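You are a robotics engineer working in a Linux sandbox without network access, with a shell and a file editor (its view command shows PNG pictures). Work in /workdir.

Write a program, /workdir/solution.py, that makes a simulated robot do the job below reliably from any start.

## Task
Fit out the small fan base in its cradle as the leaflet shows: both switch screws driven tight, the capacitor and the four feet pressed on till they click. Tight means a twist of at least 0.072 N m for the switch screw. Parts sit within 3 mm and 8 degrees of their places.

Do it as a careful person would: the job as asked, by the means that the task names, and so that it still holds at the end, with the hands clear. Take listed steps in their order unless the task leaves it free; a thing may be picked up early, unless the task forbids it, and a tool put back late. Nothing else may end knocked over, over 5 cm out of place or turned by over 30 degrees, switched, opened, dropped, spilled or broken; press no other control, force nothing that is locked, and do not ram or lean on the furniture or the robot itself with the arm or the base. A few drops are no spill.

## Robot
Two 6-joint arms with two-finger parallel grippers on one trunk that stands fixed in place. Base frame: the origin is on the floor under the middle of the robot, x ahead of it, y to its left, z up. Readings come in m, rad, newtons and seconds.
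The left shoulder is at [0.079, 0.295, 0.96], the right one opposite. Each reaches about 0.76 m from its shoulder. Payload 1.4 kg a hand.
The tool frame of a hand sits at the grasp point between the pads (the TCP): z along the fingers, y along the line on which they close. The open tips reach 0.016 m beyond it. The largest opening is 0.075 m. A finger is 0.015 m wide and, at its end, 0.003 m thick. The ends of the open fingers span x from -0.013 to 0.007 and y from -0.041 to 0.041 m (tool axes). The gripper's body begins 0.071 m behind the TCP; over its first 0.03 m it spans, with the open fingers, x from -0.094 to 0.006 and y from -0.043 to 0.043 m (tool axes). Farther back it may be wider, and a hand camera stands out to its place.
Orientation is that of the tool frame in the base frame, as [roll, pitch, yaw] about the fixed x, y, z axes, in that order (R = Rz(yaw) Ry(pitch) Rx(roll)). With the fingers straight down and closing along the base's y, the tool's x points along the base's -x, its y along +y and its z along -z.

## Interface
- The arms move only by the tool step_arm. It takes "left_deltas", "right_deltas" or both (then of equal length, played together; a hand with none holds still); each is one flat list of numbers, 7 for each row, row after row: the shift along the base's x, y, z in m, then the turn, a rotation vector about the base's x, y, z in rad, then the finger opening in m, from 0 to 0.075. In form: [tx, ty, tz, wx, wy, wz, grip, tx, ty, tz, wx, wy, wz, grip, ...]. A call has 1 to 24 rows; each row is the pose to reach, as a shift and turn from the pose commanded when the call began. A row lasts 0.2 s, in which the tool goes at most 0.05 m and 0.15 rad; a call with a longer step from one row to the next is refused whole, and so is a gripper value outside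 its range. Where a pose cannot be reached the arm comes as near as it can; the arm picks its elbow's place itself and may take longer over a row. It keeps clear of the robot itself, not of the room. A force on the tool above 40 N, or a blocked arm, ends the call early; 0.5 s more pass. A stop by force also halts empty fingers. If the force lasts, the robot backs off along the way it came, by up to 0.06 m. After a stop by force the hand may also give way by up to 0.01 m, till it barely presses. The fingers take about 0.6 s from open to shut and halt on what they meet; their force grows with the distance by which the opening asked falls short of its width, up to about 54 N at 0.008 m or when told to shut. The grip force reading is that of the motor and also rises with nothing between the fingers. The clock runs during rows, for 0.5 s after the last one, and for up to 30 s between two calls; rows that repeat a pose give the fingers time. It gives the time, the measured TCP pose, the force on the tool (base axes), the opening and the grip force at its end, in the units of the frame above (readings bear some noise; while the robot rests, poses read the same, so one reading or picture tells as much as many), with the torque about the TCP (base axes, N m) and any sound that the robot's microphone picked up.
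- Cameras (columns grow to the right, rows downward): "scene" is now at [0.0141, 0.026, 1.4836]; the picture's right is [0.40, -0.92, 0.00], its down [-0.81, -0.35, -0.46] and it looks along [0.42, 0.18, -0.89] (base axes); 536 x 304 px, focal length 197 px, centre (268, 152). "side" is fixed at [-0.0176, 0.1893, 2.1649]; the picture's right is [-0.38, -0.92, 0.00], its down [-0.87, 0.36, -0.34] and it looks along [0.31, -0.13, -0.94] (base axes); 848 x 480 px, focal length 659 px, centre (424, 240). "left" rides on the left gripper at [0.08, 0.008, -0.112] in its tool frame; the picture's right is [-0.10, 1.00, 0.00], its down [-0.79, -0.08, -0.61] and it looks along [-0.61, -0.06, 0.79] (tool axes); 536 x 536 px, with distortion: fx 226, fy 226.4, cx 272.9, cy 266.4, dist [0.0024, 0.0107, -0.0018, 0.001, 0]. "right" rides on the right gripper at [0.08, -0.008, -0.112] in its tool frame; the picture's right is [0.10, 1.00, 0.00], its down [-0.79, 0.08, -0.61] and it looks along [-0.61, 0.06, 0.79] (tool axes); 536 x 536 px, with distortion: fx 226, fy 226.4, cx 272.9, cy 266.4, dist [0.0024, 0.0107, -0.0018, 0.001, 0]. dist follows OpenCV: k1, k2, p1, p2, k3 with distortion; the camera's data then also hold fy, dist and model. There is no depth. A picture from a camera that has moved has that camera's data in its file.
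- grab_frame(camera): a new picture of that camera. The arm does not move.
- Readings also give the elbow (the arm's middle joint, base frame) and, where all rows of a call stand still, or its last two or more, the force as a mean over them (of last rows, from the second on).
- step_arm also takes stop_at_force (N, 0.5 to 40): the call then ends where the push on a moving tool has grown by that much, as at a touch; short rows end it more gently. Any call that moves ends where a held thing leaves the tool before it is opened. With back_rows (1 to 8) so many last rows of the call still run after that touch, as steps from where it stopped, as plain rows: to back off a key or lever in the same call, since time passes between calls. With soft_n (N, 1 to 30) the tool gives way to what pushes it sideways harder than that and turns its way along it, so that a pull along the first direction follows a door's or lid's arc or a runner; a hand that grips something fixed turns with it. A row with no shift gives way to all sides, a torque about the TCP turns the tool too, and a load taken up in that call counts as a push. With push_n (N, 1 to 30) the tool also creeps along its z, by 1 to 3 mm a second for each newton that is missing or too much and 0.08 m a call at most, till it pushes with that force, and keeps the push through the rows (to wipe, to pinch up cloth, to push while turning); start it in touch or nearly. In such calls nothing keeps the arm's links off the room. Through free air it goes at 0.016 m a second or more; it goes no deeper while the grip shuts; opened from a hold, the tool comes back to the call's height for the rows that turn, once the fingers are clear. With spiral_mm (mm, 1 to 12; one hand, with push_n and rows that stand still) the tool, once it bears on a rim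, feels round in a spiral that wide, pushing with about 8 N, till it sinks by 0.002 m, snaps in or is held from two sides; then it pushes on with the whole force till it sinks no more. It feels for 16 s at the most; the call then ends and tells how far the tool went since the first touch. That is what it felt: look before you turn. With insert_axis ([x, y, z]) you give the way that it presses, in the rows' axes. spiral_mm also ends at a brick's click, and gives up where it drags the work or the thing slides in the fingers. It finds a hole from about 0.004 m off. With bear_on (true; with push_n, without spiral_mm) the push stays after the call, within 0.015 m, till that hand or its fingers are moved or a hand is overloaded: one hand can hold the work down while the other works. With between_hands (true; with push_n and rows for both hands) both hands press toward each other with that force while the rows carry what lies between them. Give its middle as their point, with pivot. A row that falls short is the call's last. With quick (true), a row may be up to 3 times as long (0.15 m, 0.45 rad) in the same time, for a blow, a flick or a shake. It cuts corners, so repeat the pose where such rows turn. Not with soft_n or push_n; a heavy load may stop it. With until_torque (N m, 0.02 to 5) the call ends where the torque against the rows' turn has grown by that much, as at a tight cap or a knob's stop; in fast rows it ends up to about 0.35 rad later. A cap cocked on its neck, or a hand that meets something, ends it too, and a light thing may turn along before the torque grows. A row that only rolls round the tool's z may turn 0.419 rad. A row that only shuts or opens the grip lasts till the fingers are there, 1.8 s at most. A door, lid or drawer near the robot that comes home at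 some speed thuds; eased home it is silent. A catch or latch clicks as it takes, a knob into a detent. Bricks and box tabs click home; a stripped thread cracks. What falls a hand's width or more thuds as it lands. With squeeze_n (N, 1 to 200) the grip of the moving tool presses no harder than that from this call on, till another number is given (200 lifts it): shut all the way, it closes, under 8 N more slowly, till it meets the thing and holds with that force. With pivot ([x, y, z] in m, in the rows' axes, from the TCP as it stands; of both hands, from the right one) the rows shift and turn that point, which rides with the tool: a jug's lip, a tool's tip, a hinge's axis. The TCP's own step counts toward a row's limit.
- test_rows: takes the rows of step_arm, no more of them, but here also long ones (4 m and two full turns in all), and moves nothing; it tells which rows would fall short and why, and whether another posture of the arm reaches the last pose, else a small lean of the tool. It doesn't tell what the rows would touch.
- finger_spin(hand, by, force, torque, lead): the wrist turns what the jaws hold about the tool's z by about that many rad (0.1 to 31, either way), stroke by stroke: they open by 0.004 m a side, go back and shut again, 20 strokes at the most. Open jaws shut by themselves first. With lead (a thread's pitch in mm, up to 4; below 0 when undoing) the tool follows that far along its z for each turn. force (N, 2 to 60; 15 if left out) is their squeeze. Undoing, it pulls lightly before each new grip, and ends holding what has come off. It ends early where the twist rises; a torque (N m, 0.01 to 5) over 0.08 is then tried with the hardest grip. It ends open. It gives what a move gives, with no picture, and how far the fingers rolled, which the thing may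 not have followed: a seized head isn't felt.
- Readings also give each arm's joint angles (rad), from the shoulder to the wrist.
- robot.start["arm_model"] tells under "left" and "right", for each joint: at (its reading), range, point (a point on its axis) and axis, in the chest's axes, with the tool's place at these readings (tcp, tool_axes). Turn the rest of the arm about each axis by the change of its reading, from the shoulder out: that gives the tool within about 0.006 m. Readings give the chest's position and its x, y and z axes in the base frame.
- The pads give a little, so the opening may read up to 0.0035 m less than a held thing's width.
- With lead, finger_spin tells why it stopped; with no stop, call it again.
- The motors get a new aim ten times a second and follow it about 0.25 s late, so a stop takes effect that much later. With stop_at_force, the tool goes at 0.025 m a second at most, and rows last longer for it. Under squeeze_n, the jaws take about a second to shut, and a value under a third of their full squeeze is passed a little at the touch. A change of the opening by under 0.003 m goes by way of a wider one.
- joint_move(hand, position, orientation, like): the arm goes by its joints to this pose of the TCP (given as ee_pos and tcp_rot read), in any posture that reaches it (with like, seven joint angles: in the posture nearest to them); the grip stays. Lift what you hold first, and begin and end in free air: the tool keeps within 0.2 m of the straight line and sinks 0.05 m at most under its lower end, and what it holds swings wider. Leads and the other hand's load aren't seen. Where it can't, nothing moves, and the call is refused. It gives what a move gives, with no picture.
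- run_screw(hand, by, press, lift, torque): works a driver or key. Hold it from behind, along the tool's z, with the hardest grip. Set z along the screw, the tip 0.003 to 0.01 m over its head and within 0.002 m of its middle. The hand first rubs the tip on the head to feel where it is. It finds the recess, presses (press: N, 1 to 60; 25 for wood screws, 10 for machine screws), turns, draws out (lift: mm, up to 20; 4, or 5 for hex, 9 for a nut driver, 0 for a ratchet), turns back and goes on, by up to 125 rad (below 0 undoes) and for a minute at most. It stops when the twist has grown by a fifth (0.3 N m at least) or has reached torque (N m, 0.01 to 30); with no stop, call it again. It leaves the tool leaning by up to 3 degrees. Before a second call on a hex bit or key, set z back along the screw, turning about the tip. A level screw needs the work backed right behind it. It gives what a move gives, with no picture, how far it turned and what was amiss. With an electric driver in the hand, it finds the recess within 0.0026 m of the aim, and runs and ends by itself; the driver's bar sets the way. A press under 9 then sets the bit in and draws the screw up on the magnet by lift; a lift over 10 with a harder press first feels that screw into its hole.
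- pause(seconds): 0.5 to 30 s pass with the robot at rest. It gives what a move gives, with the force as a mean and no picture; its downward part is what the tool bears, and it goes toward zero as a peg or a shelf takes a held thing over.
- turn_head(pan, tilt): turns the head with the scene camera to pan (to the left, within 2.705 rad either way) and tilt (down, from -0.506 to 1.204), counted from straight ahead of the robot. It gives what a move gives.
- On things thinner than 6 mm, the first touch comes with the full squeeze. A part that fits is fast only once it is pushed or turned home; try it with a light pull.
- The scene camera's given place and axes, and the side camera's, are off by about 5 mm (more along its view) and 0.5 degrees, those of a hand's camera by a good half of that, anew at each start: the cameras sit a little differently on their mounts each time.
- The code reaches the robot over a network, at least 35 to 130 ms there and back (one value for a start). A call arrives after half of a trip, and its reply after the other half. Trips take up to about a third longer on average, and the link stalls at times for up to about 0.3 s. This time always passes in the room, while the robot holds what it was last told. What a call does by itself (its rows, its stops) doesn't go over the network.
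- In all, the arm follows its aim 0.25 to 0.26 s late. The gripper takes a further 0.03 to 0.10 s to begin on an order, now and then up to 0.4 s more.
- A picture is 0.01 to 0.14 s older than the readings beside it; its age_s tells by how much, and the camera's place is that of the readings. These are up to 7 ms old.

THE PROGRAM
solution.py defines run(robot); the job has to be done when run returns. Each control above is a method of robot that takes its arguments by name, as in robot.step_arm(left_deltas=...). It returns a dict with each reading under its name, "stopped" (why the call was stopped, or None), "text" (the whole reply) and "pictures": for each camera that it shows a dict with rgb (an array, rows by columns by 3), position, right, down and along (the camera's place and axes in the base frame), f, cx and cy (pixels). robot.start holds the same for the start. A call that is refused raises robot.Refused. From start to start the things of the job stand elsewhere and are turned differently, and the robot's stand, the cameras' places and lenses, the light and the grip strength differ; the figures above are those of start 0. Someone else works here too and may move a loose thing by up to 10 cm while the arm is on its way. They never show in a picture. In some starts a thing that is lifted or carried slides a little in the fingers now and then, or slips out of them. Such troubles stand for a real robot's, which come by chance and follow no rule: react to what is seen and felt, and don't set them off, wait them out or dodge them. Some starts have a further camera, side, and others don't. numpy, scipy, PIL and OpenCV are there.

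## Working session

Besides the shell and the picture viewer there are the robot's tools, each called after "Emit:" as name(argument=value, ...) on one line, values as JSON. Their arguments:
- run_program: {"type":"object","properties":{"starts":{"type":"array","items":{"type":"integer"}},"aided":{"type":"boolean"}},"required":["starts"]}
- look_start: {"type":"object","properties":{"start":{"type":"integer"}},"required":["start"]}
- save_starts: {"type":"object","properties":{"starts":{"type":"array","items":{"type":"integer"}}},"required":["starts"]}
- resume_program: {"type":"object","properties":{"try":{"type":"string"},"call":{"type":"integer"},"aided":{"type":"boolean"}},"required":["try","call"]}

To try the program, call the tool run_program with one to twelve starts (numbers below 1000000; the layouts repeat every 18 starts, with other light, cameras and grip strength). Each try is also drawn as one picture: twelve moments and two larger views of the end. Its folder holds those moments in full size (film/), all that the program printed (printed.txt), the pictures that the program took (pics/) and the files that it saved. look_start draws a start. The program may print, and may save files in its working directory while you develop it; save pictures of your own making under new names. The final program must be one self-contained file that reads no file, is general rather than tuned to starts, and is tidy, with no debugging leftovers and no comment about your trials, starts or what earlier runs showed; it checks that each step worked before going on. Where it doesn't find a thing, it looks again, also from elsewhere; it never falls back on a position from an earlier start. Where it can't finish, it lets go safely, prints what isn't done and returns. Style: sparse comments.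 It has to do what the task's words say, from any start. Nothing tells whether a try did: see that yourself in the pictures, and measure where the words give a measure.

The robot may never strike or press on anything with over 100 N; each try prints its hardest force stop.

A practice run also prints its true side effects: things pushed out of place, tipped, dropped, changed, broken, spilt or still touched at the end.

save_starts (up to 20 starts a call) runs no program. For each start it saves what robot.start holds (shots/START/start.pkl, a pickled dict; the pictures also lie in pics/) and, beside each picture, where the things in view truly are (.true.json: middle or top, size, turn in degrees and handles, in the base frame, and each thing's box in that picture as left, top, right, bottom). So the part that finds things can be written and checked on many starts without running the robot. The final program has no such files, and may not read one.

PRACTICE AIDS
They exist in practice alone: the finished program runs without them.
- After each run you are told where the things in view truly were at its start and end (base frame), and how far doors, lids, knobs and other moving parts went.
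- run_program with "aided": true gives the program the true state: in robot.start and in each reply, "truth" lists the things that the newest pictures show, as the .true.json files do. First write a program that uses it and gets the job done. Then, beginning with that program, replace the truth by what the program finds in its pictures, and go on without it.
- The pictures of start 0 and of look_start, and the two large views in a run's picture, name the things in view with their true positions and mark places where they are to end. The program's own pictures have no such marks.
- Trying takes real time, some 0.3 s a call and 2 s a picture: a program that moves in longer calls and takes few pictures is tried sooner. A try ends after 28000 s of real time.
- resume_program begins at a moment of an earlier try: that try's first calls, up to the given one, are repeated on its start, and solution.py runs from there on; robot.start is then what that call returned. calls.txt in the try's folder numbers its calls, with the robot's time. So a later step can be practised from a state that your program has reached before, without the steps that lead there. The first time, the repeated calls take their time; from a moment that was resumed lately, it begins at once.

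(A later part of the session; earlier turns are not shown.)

```bash
cd /workdir && cat src/parts.py src/hand.py src/kinds.py
```

```text
# ---------------------------------------------------------------- the things of the job

TABLE = 0.74
FLOOR, BOSS, POST, RIM = 39.0, 53.35, 76.75, 80.0
POSTS = [(x, y) for x in (56, -56) for y in (81, -81)]


def base_shape():
    s = Shape(3.0, np.array([-0.8, 1, 1]))
    outer, inner = rect(150, 200, 24.6), rect(144.6, 194.6, 21.9)
    s.prism(outer, 36, RIM, edges='t', solid=False).prism(inner, FLOOR, RIM, edges='t', solid=False, inward=True)
    s.rows = [r for r in s.rows if r[0] < 0.06 or abs(r[1]) > 0.01]
    for k in range(len(outer)):
        s.prism(np.array([inner[k - 1], outer[k - 1], outer[k], inner[k]]), 36, RIM, edges='')
    s.step = 2.0
    for at in POSTS:
        s.prism(disc(14, at), FLOOR, POST, edges='t').mark(disc(6.3, at, 12), POST)
    for y in (-1, 1):
        s.prism(rect(14, 23.1, 3.3, (-34, y * 56.4)), FLOOR, BOSS, edges='t').mark(disc(4.85, (-34, y * 61), 12), BOSS)
    for y in (-33, -11, 11, 33):
        s.mark(rect(20.35, 16.3, 0, (-34, y)), FLOOR)
    return s.mark(disc(23.35, (44, 0), 24), FLOOR).done()


def holes(s, d, y, z):
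    return s.mark(disc(d, (0, y), 12), z).mark(disc(d, (0, -y), 12), z)


def key_shape():
    s = Shape(1.5).prism(rect(20.2, 16.2), 1.5, 12.5, edges='bs').prism(rect(23, 19), 12.5, 14.5)
    return s.prism(rect(13.7, 11.7), 14.5, 26).done()


def switch_shape():
    s = Shape(2).prism(rect(27.3, 91.5), 0.2, 15.6).prism(rect(18.2, 138, 3), 0, 3, edges='tB')
    return holes(holes(s, 5.85, 61, 3), 4.55, 50.5, 3).prism(rect(1.5, 72), 15.6, 22, edges='').done()


def weight_shape():
    return holes(Shape(2).prism(rect(34, 44, 4.2), 0, 18), 5.65, 12, 18).done()


def terminal_shape():
    s = holes(Shape(1.5).prism(rect(15.9, 32, 2.2), 0, 13.8), 4.65, 8, 13.8)
    for at in [(x, y) for x in (-4, 4) for y in (-13, 0, 13)]:
        s.mark(disc(3.55, at, 8), 14.8)
    return s.done()


def grommet_shape():
    s = Shape(1.5).prism(rect(3.3, 13.8), 4, 14.6, edges='ts')
    for x in (-4.15, 4.15):
        s.prism(rect(5, 22, 0, (x, 0)), 0, 14.6)
    s.rows = [r for r in s.rows if abs(r[0]) > 0.00166 or abs(r[1]) > 0.00689]
    return s.done()


def capacitor_shape():
    s = holes(Shape(2).prism(rect(18, 64, 3.9), 0, 4), 4.6, 27, 4)
    can = disc(24, n=24)
    for side in (-1, 1):
        T = pose(rot(EX * side * math.pi / 2), (0, 0, 14.5))
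        s.prism(can, 0, 20, T=T, edges='S').prism(can, 20, 21, disc(22, n=24), T=T, edges='tB')
        for y in (13.5, 16):
            first = len(s.rows)
            s.prism(disc(24.1, n=24), y - 1, y, T=T, edges='t', solid=False)
            for r in s.rows[first:]:
                r[6:9] = r[9:12]
    return s.done()


def turned(step, profile, n=24, smooth=(0, 0)):
    """A round thing from (height, diameter) pairs; between the smooth heights its rings do not show."""
    s, ring = Shape(step), disc(2, n=n)
    for (z0, d0), (z1, d1) in zip(profile, profile[1:]):
        if z1 > z0:
            s.prism(ring * d0 / 2, z0, z1, ring * d1 / 2, edges='S')
    line = np.array([(profile[0][0], 0), *profile, (profile[-1][0], 0)]) * (1, 0.5)
    slopes = [unit(d) for d in np.diff(line, axis=0)]
    for (z, r), below, above in zip(line[1:], slopes, slopes[1:]):
        if below[1] * above[0] > below[0] * above[1] and not smooth[0] < z < smooth[1]:
            for a, b in zip(ring, np.roll(ring, -1, 0)):
                n1, n2 = (np.r_[unit(a + b) * d[0], -d[1]] for d in (above, below))
                s.edge(np.r_[a * r, z], np.r_[b * r, z], n1, n2, True)
    return s.done()


def plate_shape():
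    s = Shape(4).prism(rect(143.2, 193.1, 21), 0, 3.2, edges='TB')
    s.step = 2
    for at in POSTS:
        s.mark(disc(7.5, at, 12), 3.2)
    return s.prism(rect(12, 40), 3.2, 12.4).done()


def cradle_shape():
    s = Shape().prism(rect(186, 238), 0, 8, edges='').prism(rect(140, 190, 20), 8, FLOOR, edges='')
    for k in (-1, 1):
        s.prism(rect(50, 10, 0, (0, k * 107.5)), 8, 54, edges='')
        for y in (-58, 58):
            s.prism(rect(10, 34, 0, (k * 82.5, y)), 8, 54, edges='')
    for x, y, apart, top in ((18, -47, 27, 48), (6, 8, 8, 49), (18, 55, 12, 52), (-34, 0, 50.5, 62)):
        for k in (-1, 1):
            s.prism(rect(4, 4, 0, (x, y + k * apart)), FLOOR, top, edges='')
    return s.done()


BASE, CRADLE = base_shape(), cradle_shape()
DRIVER = turned(2, [(0, 1.2), (4, 5), (60, 5), (60, 13), (68, 18.5), (75, 19.5), (75, 23.4), (127.5, 23.4), (131.6, 15)], 16, (62, 140))
TOOL_BLOCK = Shape(2).prism(rect(60, 60), 0, 46).mark(disc(7, n=10), 46).done()
PARTS_BLOCK = Shape(4).prism(rect(80, 135), 0, 20).done()
FOOT = turned(1.5, [(0, 6), (11.5, 6), (11.5, 20), (21, 20), (24, 16.5)])
SCREW = turned(1, [(0, 5), (12, 5), (12, 9), (14.3, 9), (16, 7)], 16)


# ---------------------------------------------------------------- the hand

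DOWN = np.diag([-1.0, 1, -1])
# height along the tool, front and back edge of the pad, thickness
FINGER = np.array([[-70, 10, -94, 24], [-53, 9.3, -91, 21], [-46, 8.7, -69, 19], [-36, 7.7, -54.7, 15.9], [-6, 4.8, -23.5, 7],
                   [11, 6.3, -10.2, 3.4], [16, 5.75, -4.3, 2.5]])
PAD = np.array([[-36, 7.7, -41.9, 15.9], [-6, 4.8, -22.5, 7], *FINGER[-2:]])

CAMERA = Shape().prism(rect(36, 36), -28, 10, edges='').prism(rect(20, 90, 0, (0, 45)), -20, 45, edges='').done()
FOREARM = Shape().prism(disc(100, n=8), -50, 350, edges='').done()


def finger_cut(level, y):
    z, front, back, thick = level
    cut = np.array([[front, 0], [front, thick], [back, min(thick, 4 if z > -40 else 13)], [back, 0]])
    return (cut + (0, abs(y)))[::1 if y > 0 else -1] * (1, 1 if y > 0 else -1)


def finger_outline(gap):
    s = Shape(1.5, -np.ones(3))
    for y in (-gap / 2 - 0.3, gap / 2 + 0.3):
        for a, b in zip(PAD, PAD[1:]):
            s.prism(finger_cut(a, y), a[0], b[0], finger_cut(b, y), edges='ST' if b[0] == 16 else 'S')
    return s.done()


@functools.lru_cache(None)
def hand_shape(gap):
    s = Shape(1.5).prism(rect(104, 100, 0, (-43, 0)), -210, -68, edges='')
    for y in (-gap / 2 - 1e-3, gap / 2 + 1e-3):
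        for a, b in zip(FINGER, FINGER[1:]):
            s.prism(finger_cut(a, y), a[0], b[0], finger_cut(b, y), edges='')
    return s.done()


@functools.lru_cache(None)
def hand_balls(gap, side):
    """The hand as balls (x, y, z, radius) in the tool frame."""
    out = []
    for i, z in enumerate(np.r_[16:-14:-3, -14:-46:-4, -46:-54:-1.75, -60]):
        cut = finger_cut([z] + [np.interp(z, FINGER[:, 0], FINGER[:, k]) for k in (1, 2, 3)], gap / 2 + 1e-3)
        cut = [*cut[:3], cut[3], cut[1:3].mean(0)] if i % 3 == 0 else cut[2:] if -53 < z < -46 else cut[:3]
        out += [(x, k * y, z, 0) for x, y in cut for k in (-1, 1)]
    out += [(x, y, -80, 10) for x in (-84, -58, -30, -2) for y in np.linspace(-1, 1, 5) * max(33, gap / 2 + 15)]
    out += [(-44, 0, -120, 36), (-44, 0, -160, 42), (-44, 0, -200, 45), (86, 8 * side, -120, 18)]
    out += [(x, x / 10 * side, -103 - x / 5, 8) for x in (15, 30, 45, 60)]
    return np.array(out, float) * MM


def pad_overlap(xz):
    """How far the points lie inside the pad's outline."""
    x, z = xz.T
    return np.min([16 - z, np.interp(z, PAD[:, 0], PAD[:, 1]) - x, (x - np.interp(z, PAD[:, 0], PAD[:, 2])) * 0.8, z + 14], 0)


# ---------------------------------------------------------------- how the parts look, lie and can be held

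BENCH, MAT, GREY, RED, YELLOW, BLUE, GREEN, WOOD, TEAL = range(9)
# log(red / green) and log(blue / green) of each colour, less those of the bench top
HUES = np.array([[0, 0], [-0.3, 0.09], [-0.085, 0.17], [0.6, 0.2], [0.08, -0.6], [-0.4, 0.65], [-0.45, -0.22], [0.18, -0.1], [-0.8, 0.32]])


class Kind:
    """holds: (middle, closing axis, width, half the size of the faces held, cost). turns: how many turns about z leave it the same."""

    def __init__(self, shape, colour, shade, turns, holds=(), depths=(), tips=()):
        self.shape, self.colour, self.shade, self.holds, self.depths = shape, colour, shade, holds, depths
        self.turns = np.array([flat(0, 0, 0, 2 * math.pi * k / turns) for k in range(turns)])
        self.round, self.mass, self.ease = turns > 4, 0.0, 1.4
        self.middle = (shape.hull.max(0) + shape.hull.min(0)) / 2
        self.rests = [self.resting(rot(np.radians(tip))) for tip in ((0, 0, 0), *tips)]
        self.blob, self.give = shape.hull[ConvexHull(shape.hull).vertices], np.array([1.0, 0.015])

    def off_shade(self, shade):
        return max(0, abs(shade - self.shade) - 0.22) if self.colour == GREY else 0

    def resting(self, R):
        at = R @ self.middle
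        return pose(R, (-at[0], -at[1], -(self.shape.hull @ R[2]).min()))

    def grips(self):
        """The tool's poses in the part's frame, with the width held and a cost."""
        found, grid = [], np.array([(u, v) for u in np.linspace(-1, 1, 9) for v in np.linspace(-1, 1, 9)])
        for point, axis, width, size, cost in self.holds:
            balls, hand = hand_balls(round(width + 2), 0), hand_shape(round(width + 2))
            up = EZ if axis[2] == 0 else EY
            along = np.cross(axis, up)
            face = grid * size @ np.array([along, up])
            for angle in np.radians(np.arange(0, 360, 6)):
                z = rot(axis * angle) @ -up
                R = np.c_[np.cross(axis, z), axis, z]
                for aside, depth in ((a, d) for a in (-3, 0.7, 4) for d in self.depths):
                    at = np.array([aside - max(depth, 0) / 3, 0, 16 - depth])
                    inside = pad_overlap((face @ R + at)[:, ::2])
                    G = pose(R, (np.array(point) - R @ at) * MM)
                    if inside.max() > 1.9 and (self.shape.depth(apply(G, balls[:, :3])) - balls[:, 3]).min() > 0.0005 \
                            and hand.depth(apply(inv(G), self.shape.skin)).min() > 0:
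                        offset = np.average(face @ along, weights=inside.clip(0))
                        found.append((G, width * MM, cost + 2.5 * max(0, 1 - inside.max() / 5.5) ** 2 + (offset / 6) ** 2))
        return [np.array(column) for column in zip(*found)]


def flat_holds(point, width, size):
    return [(point, EZ * k, width, size, 1) for k in (-1, 1)]


SIDES = [(90, 0, 0), (0, 90, 0), (180, 0, 0)]
KEY = key_shape()
KEY_HOLDS = [((0, 0, 20.2), EY, 11.7, (6.8, 5.7), 0), ((0, 0, 20.2), EX, 13.7, (5.8, 5.7), 0),
             ((0, 0, 7), EY, 16.2, (10, 5.5), 1), ((0, 0, 7), EX, 20.2, (8, 5.5), 1)]
KEY_TIPS = [(83, 0, 0), (105, 0, 0), (0, 83, 0), (0, 109, 0), (180, 0, 0)]
KINDS = {name + ' key': Kind(KEY, colour, 0, 2, KEY_HOLDS, (-3, -1, 1, 3), KEY_TIPS)
         for name, colour in (('red', RED), ('white', GREY), ('yellow', YELLOW), ('blue', BLUE))}
KINDS.update({
    'switch': Kind(switch_shape(), GREY, -0.7, 2, [((0, y, 8), EX, 27.3, (9, 7.6), abs(y) / 40) for y in (0, -18, 18, -35, 35)]
                   + flat_holds((8, 0, 7.8), 15.6, (5, 15)), (-2, 1, 4), [(0, 90, 0), (0, 155, 0)]),
    'screw': Kind(SCREW, GREY, -0.15, 24, [((0, 0, 13.2), EY, 9, (0, 1.1), 0)], (1, 2, 3.5, 5), [(0, 80, 0), (0, 180, 0)]),
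    'capacitor': Kind(capacitor_shape(), GREY, 0.1, 2, [((0, 0, 14.5), EX, 24, (15, 0), 0), ((0, 0, 16), EY, 42, (7, 8), 0)],
                      (-2, 1, 4, 6), [(0, 102, 0)]),
    'terminal': Kind(terminal_shape(), GREEN, 0, 2, [((0, 0, 7), EY, 32, (5.7, 6.8), 0), ((0, 0, 7), EX, 15.9, (13.8, 6.8), 0)]
                     + flat_holds((0, 0, 7.4), 14.8, (5, 13)), (-3, 0, 3), SIDES),
    'weight': Kind(weight_shape(), GREY, -0.6, 2, [((0, 0, 9), EY, 44, (12.8, 9), 0), ((0, 0, 9), EX, 34, (17.8, 9), 0)]
                   + flat_holds((0, 0, 9), 18, (17, 22)), (-5, -2, 2), SIDES[:2]),
    'grommet': Kind(grommet_shape(), GREY, -1.1, 2, [((0, 0, 7.3), EX, 13.3, (11, 7.3), 0), ((0, 0, 7.3), EY, 22, (6.6, 7.3), 0)]
                    + flat_holds((0, 0, 7.3), 14.6, (6.6, 11)), (-4, -2, 0, 3), SIDES),
    'plate': Kind(plate_shape(), GREY, -0.7, 2, [((0, 0, 7.8), EX, 12, (20, 4.6), 0), ((0, 0, 7.8), EY, 40, (6, 4.6), 0.3)], (-2, -0.5, 1, 2.5)),
    'foot': Kind(FOOT, GREY, -0.2, 24, [((0, 0, 16.2), EY, 20, (0, 4.7), 0)], (-2, -0.5, 1, 2.5, 6), [(0, 58.7, 0), (0, 90, 0), (0, 180, 0)]),
    'driver': Kind(DRIVER, YELLOW, 0, 24, [((0, 0, z), EY, 23, (0, 12), 0) for z in (115, 95)], (12,), [(0, 96, 0)]),
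    'parts block': Kind(PARTS_BLOCK, WOOD, 0, 2),
    'tool block': Kind(TOOL_BLOCK, WOOD, 0, 4),
})
KINDS['driver'].blob, KINDS['driver'].give = DRIVER.hull[DRIVER.hull[:, 2] > 0.059], np.array([1.0, 0.04])
KINDS['driver'].rests[0][2, 3] = 0.006
KINDS['plate'].rests[0][2, 3], KINDS['plate'].give = 0.010, np.array([4.0, 0.08])
NUMBER = {'screw': 2, 'foot': 4}
KINDS['screw'].ease, KINDS['foot'].ease, KINDS['plate'].ease = 0.9, 1.1, 1.1
```

```bash
cd /workdir && cat src/arm.py src/world.py
```

```text
# ---------------------------------------------------------------- the arms

FRICTION, SAG = np.array([[9, 32, 18, 16, 16, 12], [0, -4, -4, 0.5, 0, 0]]) * 1e-3
# a short pulse of the aim moves a joint by GAIN times what the pulse has beyond BREAKAWAY
GAIN, BREAKAWAY = np.array([0.8, 0.68, 0.62, 0.54, 0.6, 0.62]), np.array([12, 28, 16, 11, 14.5, 12.5]) * 1e-3
SCATTER = np.array([2.5, 2, 4, 2, 1.3, 1.5]) * 1e-3
STIFFNESS = np.array([80, 80, 80, 40, 10, 10.0])
LOWEST, HIGHEST = np.array([-9, -9, 0.42, -9, -9, -9]), np.array([9, 9, 2.55, 9, 9, 9])
OPEN = 0.075


class Trouble(Exception):
    pass


class Dropped(Trouble):
    pass


def gravity_torque(chain, F):
    tau = np.zeros(6)
    at = np.array([apply(M, p) for M, p in zip(F, chain.P)])
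    ax = np.array([M[:3, :3] @ a for M, a in zip(F, chain.A)])
    masses = ((1, chain.P[1] + (0, 0, 0.13), 1.47), (2, chain.P[2] + (-0.05, 0, 0.12), 0.98), (3, chain.P[3] + (0, 0, 0.04), 0.47),
              (4, chain.wrist, 0.4), (5, apply(chain.home, (-0.04, 0, -0.09)), 0.6))
    for i, p, m in masses:
        lever = apply(F[i], p) - at[:i + 1]
        tau[:i + 1] += 9.81 * m * (ax[:i + 1, 1] * lever[:, 0] - ax[:i + 1, 0] * lever[:, 1])
    return tau


class Arm:
    # errors: joint zeros, sag, gear play, the shoulder's place, the camera's place (6 each)
    USUAL = np.r_[[0] * 6, 0, 0.5, 1.5, 3.5, 3.5, 0, -2.6, -1.8, -0.5, -0.8, -2, -1.4, [0] * 12] * 1e-3
    SPREAD = np.r_[8, 12, 12, 50, 25, 45, 0.1, 0.5, 1, 2, 4, 0.1, 0.4, [0.8] * 5, 2, 2, 2, 2, 2, 0.1, 3, 3, 3, 5, 5, 5] * 1e-3

    def __init__(self, robot, name):
        self.robot, self.name, self.chain = robot, name, Chain(robot.start, name)
        self.side, self.root = self.chain.side, self.chain.P[0]
        self.note(robot.start)
        self.lens = inv(self.chain.fk(self.q)) @ View(robot.start['pictures'][name]).told
        self.errors, self.sure = self.USUAL.copy(), None
        self.sent, self.grip = self.chain.fk(self.q), min(self.gap, OPEN)
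        self.play, self.fix, self.load, self.clicks = np.zeros(6), np.eye(4), None, 0
        self.tint, self.dbg = np.array([0.12, -0.23]), []
        elbow, wrist = self.chain.P[2:4]
        self.forearm = pose(rot(EY * math.atan2(*(wrist - elbow)[::2])), elbow)

    def note(self, reply):
        """The pose is read more finely than the joints, but says little about a nearly straight elbow: use both."""
        q = np.array(reply[self.name + '_joint angles'])[[0, 1, 3, 4, 5, 6]]
        T, R = self.chain.fk(q), Rotation.from_euler('xyz', reply[self.name + '_tcp_rot']).as_matrix()
        weight = np.repeat([12, 2], 3)
        J = self.chain.jacobian(q) * weight[:, None]
        left = np.r_[reply[self.name + '_ee_pos'] - T[:3, 3], rotvec(R @ T[:3, :3].T)] * weight
        self.q = q + np.linalg.solve(J.T @ J + np.eye(6), J.T @ left)
        self.gap, self.reply = reply[self.name + '_finger_gap'], reply

    # where the hand truly is

    def links(self, q, play, tau=None):
        e = self.errors
        tau = gravity_torque(self.chain, self.chain.frames(q)) if tau is None else tau
        stand = pose(None, self.root) @ twist(e[18:24]) @ pose(None, -self.root)
        return stand, q + e[:6] + e[6:12] * tau + e[12:18] * play

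    def tool(self, q=None):
        stand, true = self.links(self.q, self.play) if q is None else self.links(q, 0)
        return self.fix @ stand @ self.chain.fk(true)

    def mount(self):
        return self.lens @ twist(self.errors[24:])

    def reach(self, tools):
        """For the tool's poses the true joint angles, and the room left to the limits."""
        true, room = self.chain.ik(pose(None, self.root) @ inv(self.fix @ pose(None, self.root) @ twist(self.errors[18:24])) @ tools)
        q = true - self.errors[:6]
        limits = np.minimum(q - np.maximum(self.chain.lo + FRICTION, LOWEST), np.minimum(self.chain.hi - FRICTION, HIGHEST) - q)
        return true, np.minimum(limits.min(-1), np.where(room < 0, room, 9))

    def solve(self, T):
        """The readings at which the tool is at T, and the room left."""
        true, room = self.reach(T)
        return 2 * true - self.links(true, 0)[1], room

    def measure_mount(self, views):
        """The fingers in the pictures tell how the camera sits on the hand."""
        bare = [copy.copy(v) for v in views]
        for v in bare:
            v.T, v.hiders = self.lens, []
        fit = fit_edges([finger_outline(v.gap / MM) for v in bare], np.eye(4), bare, Arm.SPREAD[24:], (12, 10, 8, 6, 4, 3, 2, 1.5, 1.5))
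        if fit.share > 0.5:
            blur = 9 * np.linalg.inv(fit.info + np.eye(6) * 1e2) + np.diag([0.25e-3] * 3 + [1e-3] * 3) ** 2
            A = adjoint(self.lens)
            self.sure = untwist(inv(self.lens) @ inv(fit.T) @ self.lens), A.T @ np.linalg.inv(blur) @ A

    def balls(self, gap=None):
        hand = hand_balls(round((self.grip if gap is None else gap) / MM), self.side)
        if self.load is None:
            return hand
        pts = apply(self.load.held, self.load.shape.skin)
        return np.vstack([hand, np.c_[pts, np.zeros(len(pts))]])

    def solids(self):
        tool = self.tool()
        parts = [(hand_shape(round(self.gap / MM)), tool), (CAMERA, tool @ self.lens), (FOREARM, self.chain.frames(self.q)[2] @ self.forearm)]
        return parts + ([(self.load.shape, tool @ self.load.held)] if self.load else [])

    # moving

    def send(self, aims, grip=None, **options):
        """One row for each of these motor aims, and more where a step would be too long."""
        self.grip = self.grip if grip is None else float(np.clip(grip, 0, OPEN))
        far = 2.8 if options.get('quick') else 0.95
        poses, last = [], self.sent
        for q in aims:
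            T = self.chain.fk(np.clip(q, np.maximum(self.chain.lo + 0.003, LOWEST - 0.13), self.chain.hi - 0.003))
            d = untwist(inv(last) @ T)
            n = max(1, math.ceil(max(np.linalg.norm(d[:3]) / 0.05, np.linalg.norm(d[3:]) / 0.15) / far))
            poses += [between(last, T, k / n) for k in range(1, n + 1)]
            last = T
        while poses:
            rows = [np.r_[T[:3, 3] - self.sent[:3, 3], rotvec(T[:3, :3] @ self.sent[:3, :3].T), self.grip] for T in poses[:24]]
            n = next((i for i, r in enumerate(rows) if np.linalg.norm(r[3:6]) > 2.8), len(rows))
            self.note(self.robot.step_arm(**{self.name + '_deltas': np.ravel(rows[:n]).tolist()}, **options))
            self.sent, poses = poses[n - 1], poses[n:]
            self.clicks += 'snap' in self.reply['text']
            if self.reply['stopped']:
                self.sent, poses = self.chain.fk(self.q), []
            if self.load and self.gap < 0.002:
                raise Dropped('the %s has slipped out' % self.load.name)

    def friction(self, q):
        return FRICTION + (0, 0.0028 * (abs(gravity_torque(self.chain, self.chain.frames(q))[1]) - 10), 0, 0, 0, 0)

    def ease(self, q, force=(0, 0, 0), at=None):
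        """The motor aim that leaves the joints at ease at q, while the tool presses with this force."""
        force = force(q) if callable(force) else force
        lever = np.zeros(3) if at is None else apply(pose(self.chain.fk(q)[:3, :3]), at)
        wrench = np.r_[force, np.cross(lever, force)] + (0, 0, 9.81 * self.load.kind.mass if self.load else 0, 0, 0, 0)
        return q + self.chain.jacobian(q).T @ wrench / STIFFNESS + SAG

    def follow(self, path, grip=None, pace=1.0, force=(0, 0, 0), at=None, **options):
        """Along the joint path, with the friction made up for."""
        aims, last = [], self.q
        for q in path:
            d = untwist(inv(self.chain.fk(last)) @ self.chain.fk(q))
            n = max(1, math.ceil(max(np.linalg.norm(d[:3]) / 0.04, np.linalg.norm(d[3:]) / 0.125, abs(q - last).max() / 0.16) / pace))
            for k in range(1, n + 1):
                self.play = np.clip(self.play + (q - last) / n / 0.003, -1, 1)
                step = last + (q - last) * k / n
                aims.append(self.ease(step, force, at) + 0.9 * self.friction(step) * self.play * np.clip(abs(q - last) / 0.004, 0, 1))
            last = q
        self.send(aims + aims[-1:], grip, **options)
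        return not self.reply['stopped'] and (abs(self.q - last) < 1.5 * FRICTION + 0.03).all()

    def shake(self, path, strength, force=(0, 0, 0), at=None):
        """Along the joint path while the motors rock to and fro, which frees the joints from their friction."""
        knots = np.linspace(0, len(strength) - 1, len(path))
        middle = [self.ease(np.array([np.interp(k, knots, column) for column in np.array(path).T]), force, at) for k in range(len(strength))]
        rock = self.friction(self.q) * (1, 1, -1, 1, 1, 1)
        self.play = np.zeros(6)
        self.send([q + rock * s * (-1) ** i for i, (q, s) in enumerate(zip(middle, strength)) for _ in (0, 1)] + middle[-1:], quick=True)

    def dip(self, depth, force=0.0, at=None):
        """Lower the tool by the shoulder alone, on an arc that the other joints' friction keeps exact."""
        ease, step = self.ease(self.q, -EZ * force, at), -depth / self.chain.jacobian(self.q)[2, 1]
        self.play[1] = np.sign(step)
        aim = ease + np.eye(6)[1] * (step + 1.1 * self.friction(self.q)[1] * np.sign(step))
        self.send([(ease + aim) / 2, aim, aim])

    def pulse(self, step, more=0):
        """Move some joints by a small step, while friction keeps the others where they are."""
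        before, ease = self.q, self.ease(self.q)
        kick = np.sign(step) * (BREAKAWAY + self.friction(self.q) - FRICTION + more) + step / GAIN
        self.send([ease + kick] * 2 + [ease + step], quick=True)
        self.play = np.clip(self.play + (self.q - before) / 0.003, -1, 1)

    def settle(self, goal, weights, offset=0, tries=10):
        """Pulse the joints that serve best, till the tool's weighted error (shift and turn, base axes) is under 1.
        goal gives the wanted pose anew after each pulse, as the play in the gears shows only in pictures."""
        more = np.zeros((2, 6))
        for turn in range(tries + 1):
            T, tool = goal(), self.tool()
            error = weights @ np.r_[(T - tool)[:3, 3], rotvec(T[:3, :3] @ tool[:3, :3].T)] + offset
            if error @ error < 1 or turn == tries:
                return np.linalg.norm(error)
            J, best = weights @ self.chain.jacobian(self.q + self.errors[:6]), (np.inf, None)
            risk = 0.02 + 0.15 * np.sum((J * SCATTER) ** 2, 0)
            for chosen in list(itertools.product((0, 1), repeat=6))[1:]:
                A = J * chosen
                step = np.linalg.solve(A.T @ A + np.eye(6) * 300, A.T @ error)
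                cost = np.sum((error - J @ step) ** 2) + 300 * step @ step + np.dot(chosen, np.minimum(risk, 0.7))
                best = min(best, (cost, step), key=lambda b: b[0])
            step, before = best[1] / max(1, abs(best[1]).max() / 0.025), self.q
            way = (step > 0).astype(int), np.arange(6)
            self.pulse(step, more[way])
            more[way] += np.clip((step - self.q + before) * np.sign(step) * 0.6, -0.003, 0.004)
            self.dbg.append((step, self.q - before, error))

    def fingers(self, grip, **options):
        self.send([self.ease(self.q)] * 2, grip, **options)

    def anchor(self):
        """Make the commanded pose known again."""
        T = self.chain.fk(self.q)
        like = list(self.reply[self.name + '_joint angles'])
        turn = Rotation.from_matrix(T[:3, :3]).as_euler('xyz').tolist()
        try:
            self.note(self.robot.joint_move(hand=self.name, position=T[:3, 3].tolist(), orientation=turn, like=like))
        except self.robot.Refused:
            pass
        self.sent = T


class Rig:
    """Learns the arms' errors and the base's place from every picture that shows the base."""

    def __init__(self, arms, base):
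        self.arms, self.base, self.sightings = arms, base, []

    def add(self, view, fit):
        tau = gravity_torque(view.arm.chain, view.arm.chain.frames(view.q))
        blur = 4 * np.linalg.inv(fit.info + np.eye(6) * 1e2) + np.diag([0.25e-3] * 3 + [0.6e-3] * 3) ** 2
        self.sightings.append((view.arm, view.q, view.play, tau, inv(view.T) @ fit.T, blur))
        for _ in range(3 if len(self.sightings) < 16 else 1):
            self.improve()

    def improve(self):
        H, b = np.diag(np.r_[[Arm.SPREAD[k % 30] ** -2 for k in range(60)], 1e2, 1e2, 1e1]), np.zeros(63)
        for i, arm in enumerate(self.arms):
            own = slice(30 * i, 30 * i + 30)
            b[own] = (arm.USUAL - arm.errors) / arm.SPREAD ** 2
            if arm.sure is not None:
                lens = slice(30 * i + 24, 30 * i + 30)
                H[lens, lens] += arm.sure[1]
                b[lens] += arm.sure[1] @ (arm.sure[0] - arm.errors[24:])
        back = inv(self.base)
        for arm, q, play, tau, seen, blur in self.sightings:
            stand, true = arm.links(q, play, tau)
            F = [back @ stand @ M for M in arm.chain.frames(true)]
            camera = F[-1] @ arm.chain.home @ arm.mount()
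            ax = np.array([M[:3, :3] @ a for M, a in zip(F, arm.chain.A)])
            joints = np.c_[np.cross([apply(M, p) for M, p in zip(F, arm.chain.P)], ax), ax].T
            J, k = np.zeros((6, 63)), 30 * self.arms.index(arm)
            J[:, k:k + 30] = np.hstack([joints, joints * tau, joints * play, adjoint(back @ pose(None, arm.root)), adjoint(camera)])
            J[:, 60:] = -np.eye(6)[:, [0, 1, 5]]
            r = untwist(camera @ seen)
            W = np.linalg.inv(blur + joints @ joints.T * 1e-3 ** 2)
            if sum(s[0] is arm for s in self.sightings) > 3:
                W = W / max(1, r @ W @ r / 20) ** 0.8
            H += J.T @ W @ J
            b -= J.T @ W @ r
        x = np.linalg.solve(H, b)
        for i, arm in enumerate(self.arms):
            arm.errors = arm.errors + x[30 * i:30 * i + 30]
        self.base = self.base @ flat(x[60], x[61], 0, x[62])


# ---------------------------------------------------------------- the bench

TRUNK = Shape().prism(rect(300, 400, 0, (-20, 0)), 0, 1600, edges='')
for _y in (-300, 300):
    TRUNK.prism(disc(130, (60, _y), 8), 800, 1010, edges='')
TRUNK.done()
LEAFLET = Shape().prism(rect(300, 520, 0, (310, 0)), 0, 260, rect(120, 520, 0, (400, 0)), edges='').done()


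class Thing:
    """T: its pose while it lies somewhere. held: its pose in the tool frame while a hand has it."""

    def __init__(self, name, T, rest):
        self.name, self.kind, self.shape = name, KINDS[name], KINDS[name].shape
        self.T, self.held, self.rest, self.fitted = T, None, rest, False

    @property
    def at(self):
        return apply(self.T, self.kind.middle)


class Bench:
    """What is known to stand where, and the ways round it."""

    def __init__(self, robot):
        self.robot = robot
        self.arms = [Arm(robot, name) for name in HANDS]
        self.rig, self.things, self.ceiling, self.clutter = None, [], TABLE + 0.16, None
        self.rng, self.learning = np.random.default_rng(0), True

    @property
    def base(self):
        return self.rig.base

    def other(self, arm):
        return self.arms[arm is self.arms[0]]

    def solids(self):
        fixed = [(shape, self.base) for shape in (BASE, CRADLE, LEAFLET)] if self.rig else []
        return fixed + [(t.shape, t.T) for t in self.things if t.T is not None]

    def room(self, arm, tools, balls=None, but=None, alone=False):
        """For each of the tool's poses the least distance of the hand from everything else."""
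        tools, balls = np.reshape(tools, (-1, 4, 4)), arm.balls() if balls is None else balls
        if len(tools) > 120:
            return np.concatenate([self.room(arm, tools[k:k + 120], balls, but, alone) for k in range(0, len(tools), 120)])
        pts = (balls[:, :3] @ tools[:, :3, :3].transpose(0, 2, 1) + tools[:, None, :3, 3]).reshape(-1, 3)
        r = np.tile(balls[:, 3], len(tools))
        d = pts[:, 2] - self.ceiling
        solids = [(shape, T) for shape, T in self.solids() if but is None or T is not but.T] + [(TRUNK, np.eye(4))]
        if not alone:
            other = self.other(arm)
            solids += other.solids()
        low, high = pts.min(0), pts.max(0)
        for shape, T in solids:
            middle, within = apply(T, shape.ball[:3]), shape.ball[3] + 0.04
            if np.linalg.norm(middle - middle.clip(low, high)) < within + 0.05:
                near = np.nonzero(np.einsum('ij,ij->i', pts - middle, pts - middle) < (within + r) ** 2)[0]
                if len(near):
                    d[near] = np.minimum(d[near], shape.depth(apply(inv(T), pts[near])))
        if self.clutter is not None:
            near = pts[:, 2] - r < TABLE + 0.09
            d[near] = np.minimum(d[near], self.clutter.distance(pts[near]))
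        return (d - r).reshape(len(tools), -1).min(1)

    def free(self, arm, a, b, margin):
        n = int(abs(b - a).max() / 0.06) + 3
        s = np.linspace(0, 1, n)
        room = self.room(arm, [arm.tool(a + k * (b - a)) for k in s])
        way = np.linalg.norm((arm.tool(a) - arm.tool(b))[:3, 3]) + 0.1 * abs(b - a).max()
        slope = 0.3 * way * (abs(b - a)[[0, 4, 5]].max() > 0.02)
        return (room >= np.minimum(margin, np.minimum(room[0] + slope * s, room[-1] + slope * (1 - s)) - 0.002)).all()

    def raised(self, arm, q, rise):
        T = arm.tool(q)
        inward = unit(np.r_[arm.root[:2] - T[:2, 3], 0])
        for pull in (0, 0.15, 0.3, 0.6):
            up, room = arm.solve(shifted(T, (EZ + inward * pull) * rise))
            if room > 0:
                return up
        return q

    def route(self, arm, goal, margin=0.025):
        rises = sorted(((a, b) for a in (0, 0.04, 0.08, 0.14) for b in (0, 0.04, 0.08, 0.14)), key=sum)
        for hub in (False, True):
            for a, b in rises:
                way = [self.raised(arm, arm.q, a)] * (a > 0) + [self.raised(arm, goal, b)] * (b > 0) + [goal]
                if hub:
                    middle = (arm.q + goal) / 2
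                    way.insert(int(a > 0), np.r_[middle[0], 0.25, 1.3, 1.3, middle[4:]])
                if all(self.free(arm, p, q, margin) for p, q in zip([arm.q] + way, way)):
                    return way
        return None

    def travel(self, arm, goal, grip=None, may_clear=True):
        arm.grip = arm.grip if grip is None else grip
        for _ in range(3):
            way = self.route(arm, goal)
            if way is None and may_clear:
                self.park(self.other(arm))
                way = self.route(arm, goal)
            if way is None:
                raise Trouble('no free way for the %s arm' % arm.name)
            arrived = arm.follow(way)
            arm.fix = np.eye(4)
            if arrived:
                return
            arm.anchor()
        raise Trouble('the %s arm does not get where it is sent' % arm.name)

    def park(self, arm):
        away = np.array([0.95 * arm.side * arm.chain.A[0, 2], -0.1, 1.55, 1.2, math.pi / 2, 0])
        if abs(arm.q - away).max() > 0.1:
            self.travel(arm, away, may_clear=False)

    # looking

    def outlooks(self, arm, target, distance, spin=None, tilt=None, thing=None):
        """Postures from which the arm's camera sees the point (and past all but the thing), the best first."""
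        n, u = 2500, self.rng.uniform
        heading = math.atan2(*(target - arm.root)[1::-1]) + u(-0.5, 0.5, n) * (spin is None)
        turn = u(-2.2, 2.2, n) if spin is None else spin + u(-0.3, 0.3, n)
        lean = u(-0.3, 1.0, n) if tilt is None else tilt + u(-0.15, 0.15, n)
        R = Rotation.from_euler('ZYZ', np.c_[heading, -lean, turn]).as_matrix() @ DOWN
        aside, far = u(-0.4, 0.4, n), distance / u(0.4, 1, n)
        ray = np.einsum('nij,nj->ni', R, np.c_[u(-0.42, -0.12, n), aside, np.ones(n)])
        ray /= np.linalg.norm(ray, axis=1)[:, None]
        eyes, tools = target - ray * far[:, None], np.tile(np.eye(4), (n, 1, 1))
        tools[:, :3, :3], tools[:, :3, 3] = R, eyes - R @ arm.lens[:3, 3]
        q, room = arm.reach(tools)
        ok = np.nonzero((room > 0.05) & (ray[:, 2] < -0.3))[0]
        cost = far / distance / -ray[:, 2] + aside ** 2 + 0.08 * abs(q - arm.q).max(1)
        ok = ok[np.argsort(cost[ok])][:400]
        if len(ok):
            ok = ok[self.room(arm, tools[ok]) > 0.03][:100]
        if thing is not None:
            pts = apply(thing.T, thing.shape.skin[::2])
            walls = [(shape, inv(T)) for shape, T in self.solids() if T is not thing.T]
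            hid = {k: np.any([shape.blocks(apply(back, pts), apply(back, eyes[k])) for shape, back in walls], 0).mean() for k in ok[:40]}
            ok = sorted(hid, key=lambda k: cost[k] + 5 * hid[k])
        return [arm.solve(tools[k])[0] for k in ok[:12]]

    def face(self, arm, target, distance, **how):
        for q in self.outlooks(arm, np.asarray(target), distance, **how):
            if self.route(arm, q) is not None:
                self.travel(arm, q)
                return True
        return False

    def look_at(self, arm, target, distance, **how):
        return self.look(arm) if self.face(arm, target, distance, **how) else None

    def dress(self, view):
        """Work out where the camera was, by the joints and by the base in the picture, and what may hide things from it."""
        arm = view.arm
        stand, true = arm.links(view.q, view.play)
        tool = stand @ arm.chain.fk(true)
        view.fix = view.earlier
        if view.seen is not None:
            A = adjoint(pose(None, -tool[:3, 3]) @ self.base)
            stiff = A.T @ np.diag(1 / np.square([0.003] * 3 + [0.008] * 3)) @ A
            now, before = (untwist(inv(self.base) @ T) for T in (tool @ arm.mount() @ view.seen, inv(view.earlier) @ self.base))
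            x = np.linalg.solve(view.info / 4 + 3 * stiff, view.info / 4 @ now + 2 * stiff @ before)
            view.fix = self.base @ inv(self.base @ twist(x))
        view.tool = view.fix @ tool
        view.T = view.tool @ arm.mount()
        view.hiders = [(hand_shape(round(view.gap / MM)), view.tool, 0.0012), (hand_shape(round(view.beside[1] / MM)), view.beside[0], 0.003)]
        view.hiders += [(t.shape, t.T, -0.0003 if t.name == 'plate' else 0.0008) for t in self.things if t.T is not None]
        view.load = view.tool @ arm.load.held if arm.load else None
        if arm.load:
            view.hiders.append((arm.load.shape, view.load, 0.0012))

    def look(self, arm):
        view = View(self.robot.grab_frame(camera=arm.name)['pictures'][arm.name])
        view.arm, view.q, view.play, view.gap, view.earlier = arm, arm.q, arm.play, arm.gap, arm.fix
        view.beside, view.seen, view.share = (self.other(arm).tool(), self.other(arm).gap), None, 0.0
        self.dress(view)
        if len(view.visible(BASE, self.base)) > (150 if self.learning else 60):
            known = sum(s[0] is arm for s in self.rig.sightings) > 3
            fit = fit_edges(BASE, self.base, [view], [0.006] * 3 + [0.02] * 3, (5, 4, 3, 2, 1.5, 1.5)) if known else None
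            if fit is None or fit.share < 0.6:
                search = (42, (-0.1, -0.05, 0, 0.05, 0.1)) if self.learning else (15,)
                guess = view.T @ inv(swing_to_match(BASE, self.base, view, *search)) @ self.base
                other = fit_edges(BASE, guess, [view], [0.02] * 3 + [0.1] * 3, (10, 8, 6, 5, 4, 3, 2, 2, 1.5, 1.5)) if self.learning else \
                    fit_edges(BASE, guess, [view], [0.006] * 3 + [0.02] * 3, (6, 5, 4, 3, 2, 1.5, 1.5), self.base)
                fit = other if fit is None or other.share > fit.share + 0.1 else fit
            view.share = fit.share
            if fit.share > 0.5:
                view.seen, view.info = inv(view.T) @ fit.T, fit.info
                if self.learning:
                    self.rig.add(view, fit)
                self.dress(view)
        arm.fix = view.fix
        view.hiders += [(BASE, self.base, 0), (CRADLE, self.base, 0)]
        return view

    def find_base(self):
        pan, tilt = self.robot.start['head pan, tilt']
        for turn in (0, 0.4, -0.4, 0.8, -0.8):
            self.robot.turn_head(pan=pan + turn, tilt=tilt)
            view = View(self.robot.grab_frame(camera='scene')['pictures']['scene'])
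            hsv = cv2.cvtColor(view.rgb, cv2.COLOR_RGB2HSV)
            teal = (abs(hsv[..., 0] - 92.0) < 9) & (hsv[..., 1] > 90) & (hsv[..., 2] > 30)
            outlines = cv2.findContours(teal.astype(np.uint8), cv2.RETR_EXTERNAL, cv2.CHAIN_APPROX_NONE)[0]
            for outline in sorted(outlines, key=cv2.contourArea, reverse=True)[:3]:
                middle, size, angle = cv2.minAreaRect(view.on_level(outline[:, 0], TABLE + 0.075)[:, :2].astype(np.float32))
                if 0.13 < min(size) < 0.2 and 0.18 < max(size) < 0.25:
                    yaw = math.radians(angle + 90 * (size[0] > size[1]))
                    yaw += math.pi * (np.dot(middle, (math.cos(yaw), math.sin(yaw))) < 0)
                    self.rig = Rig(self.arms, flat(*middle, TABLE, yaw))
                    return
        raise Trouble('the fan base is not in sight')
```

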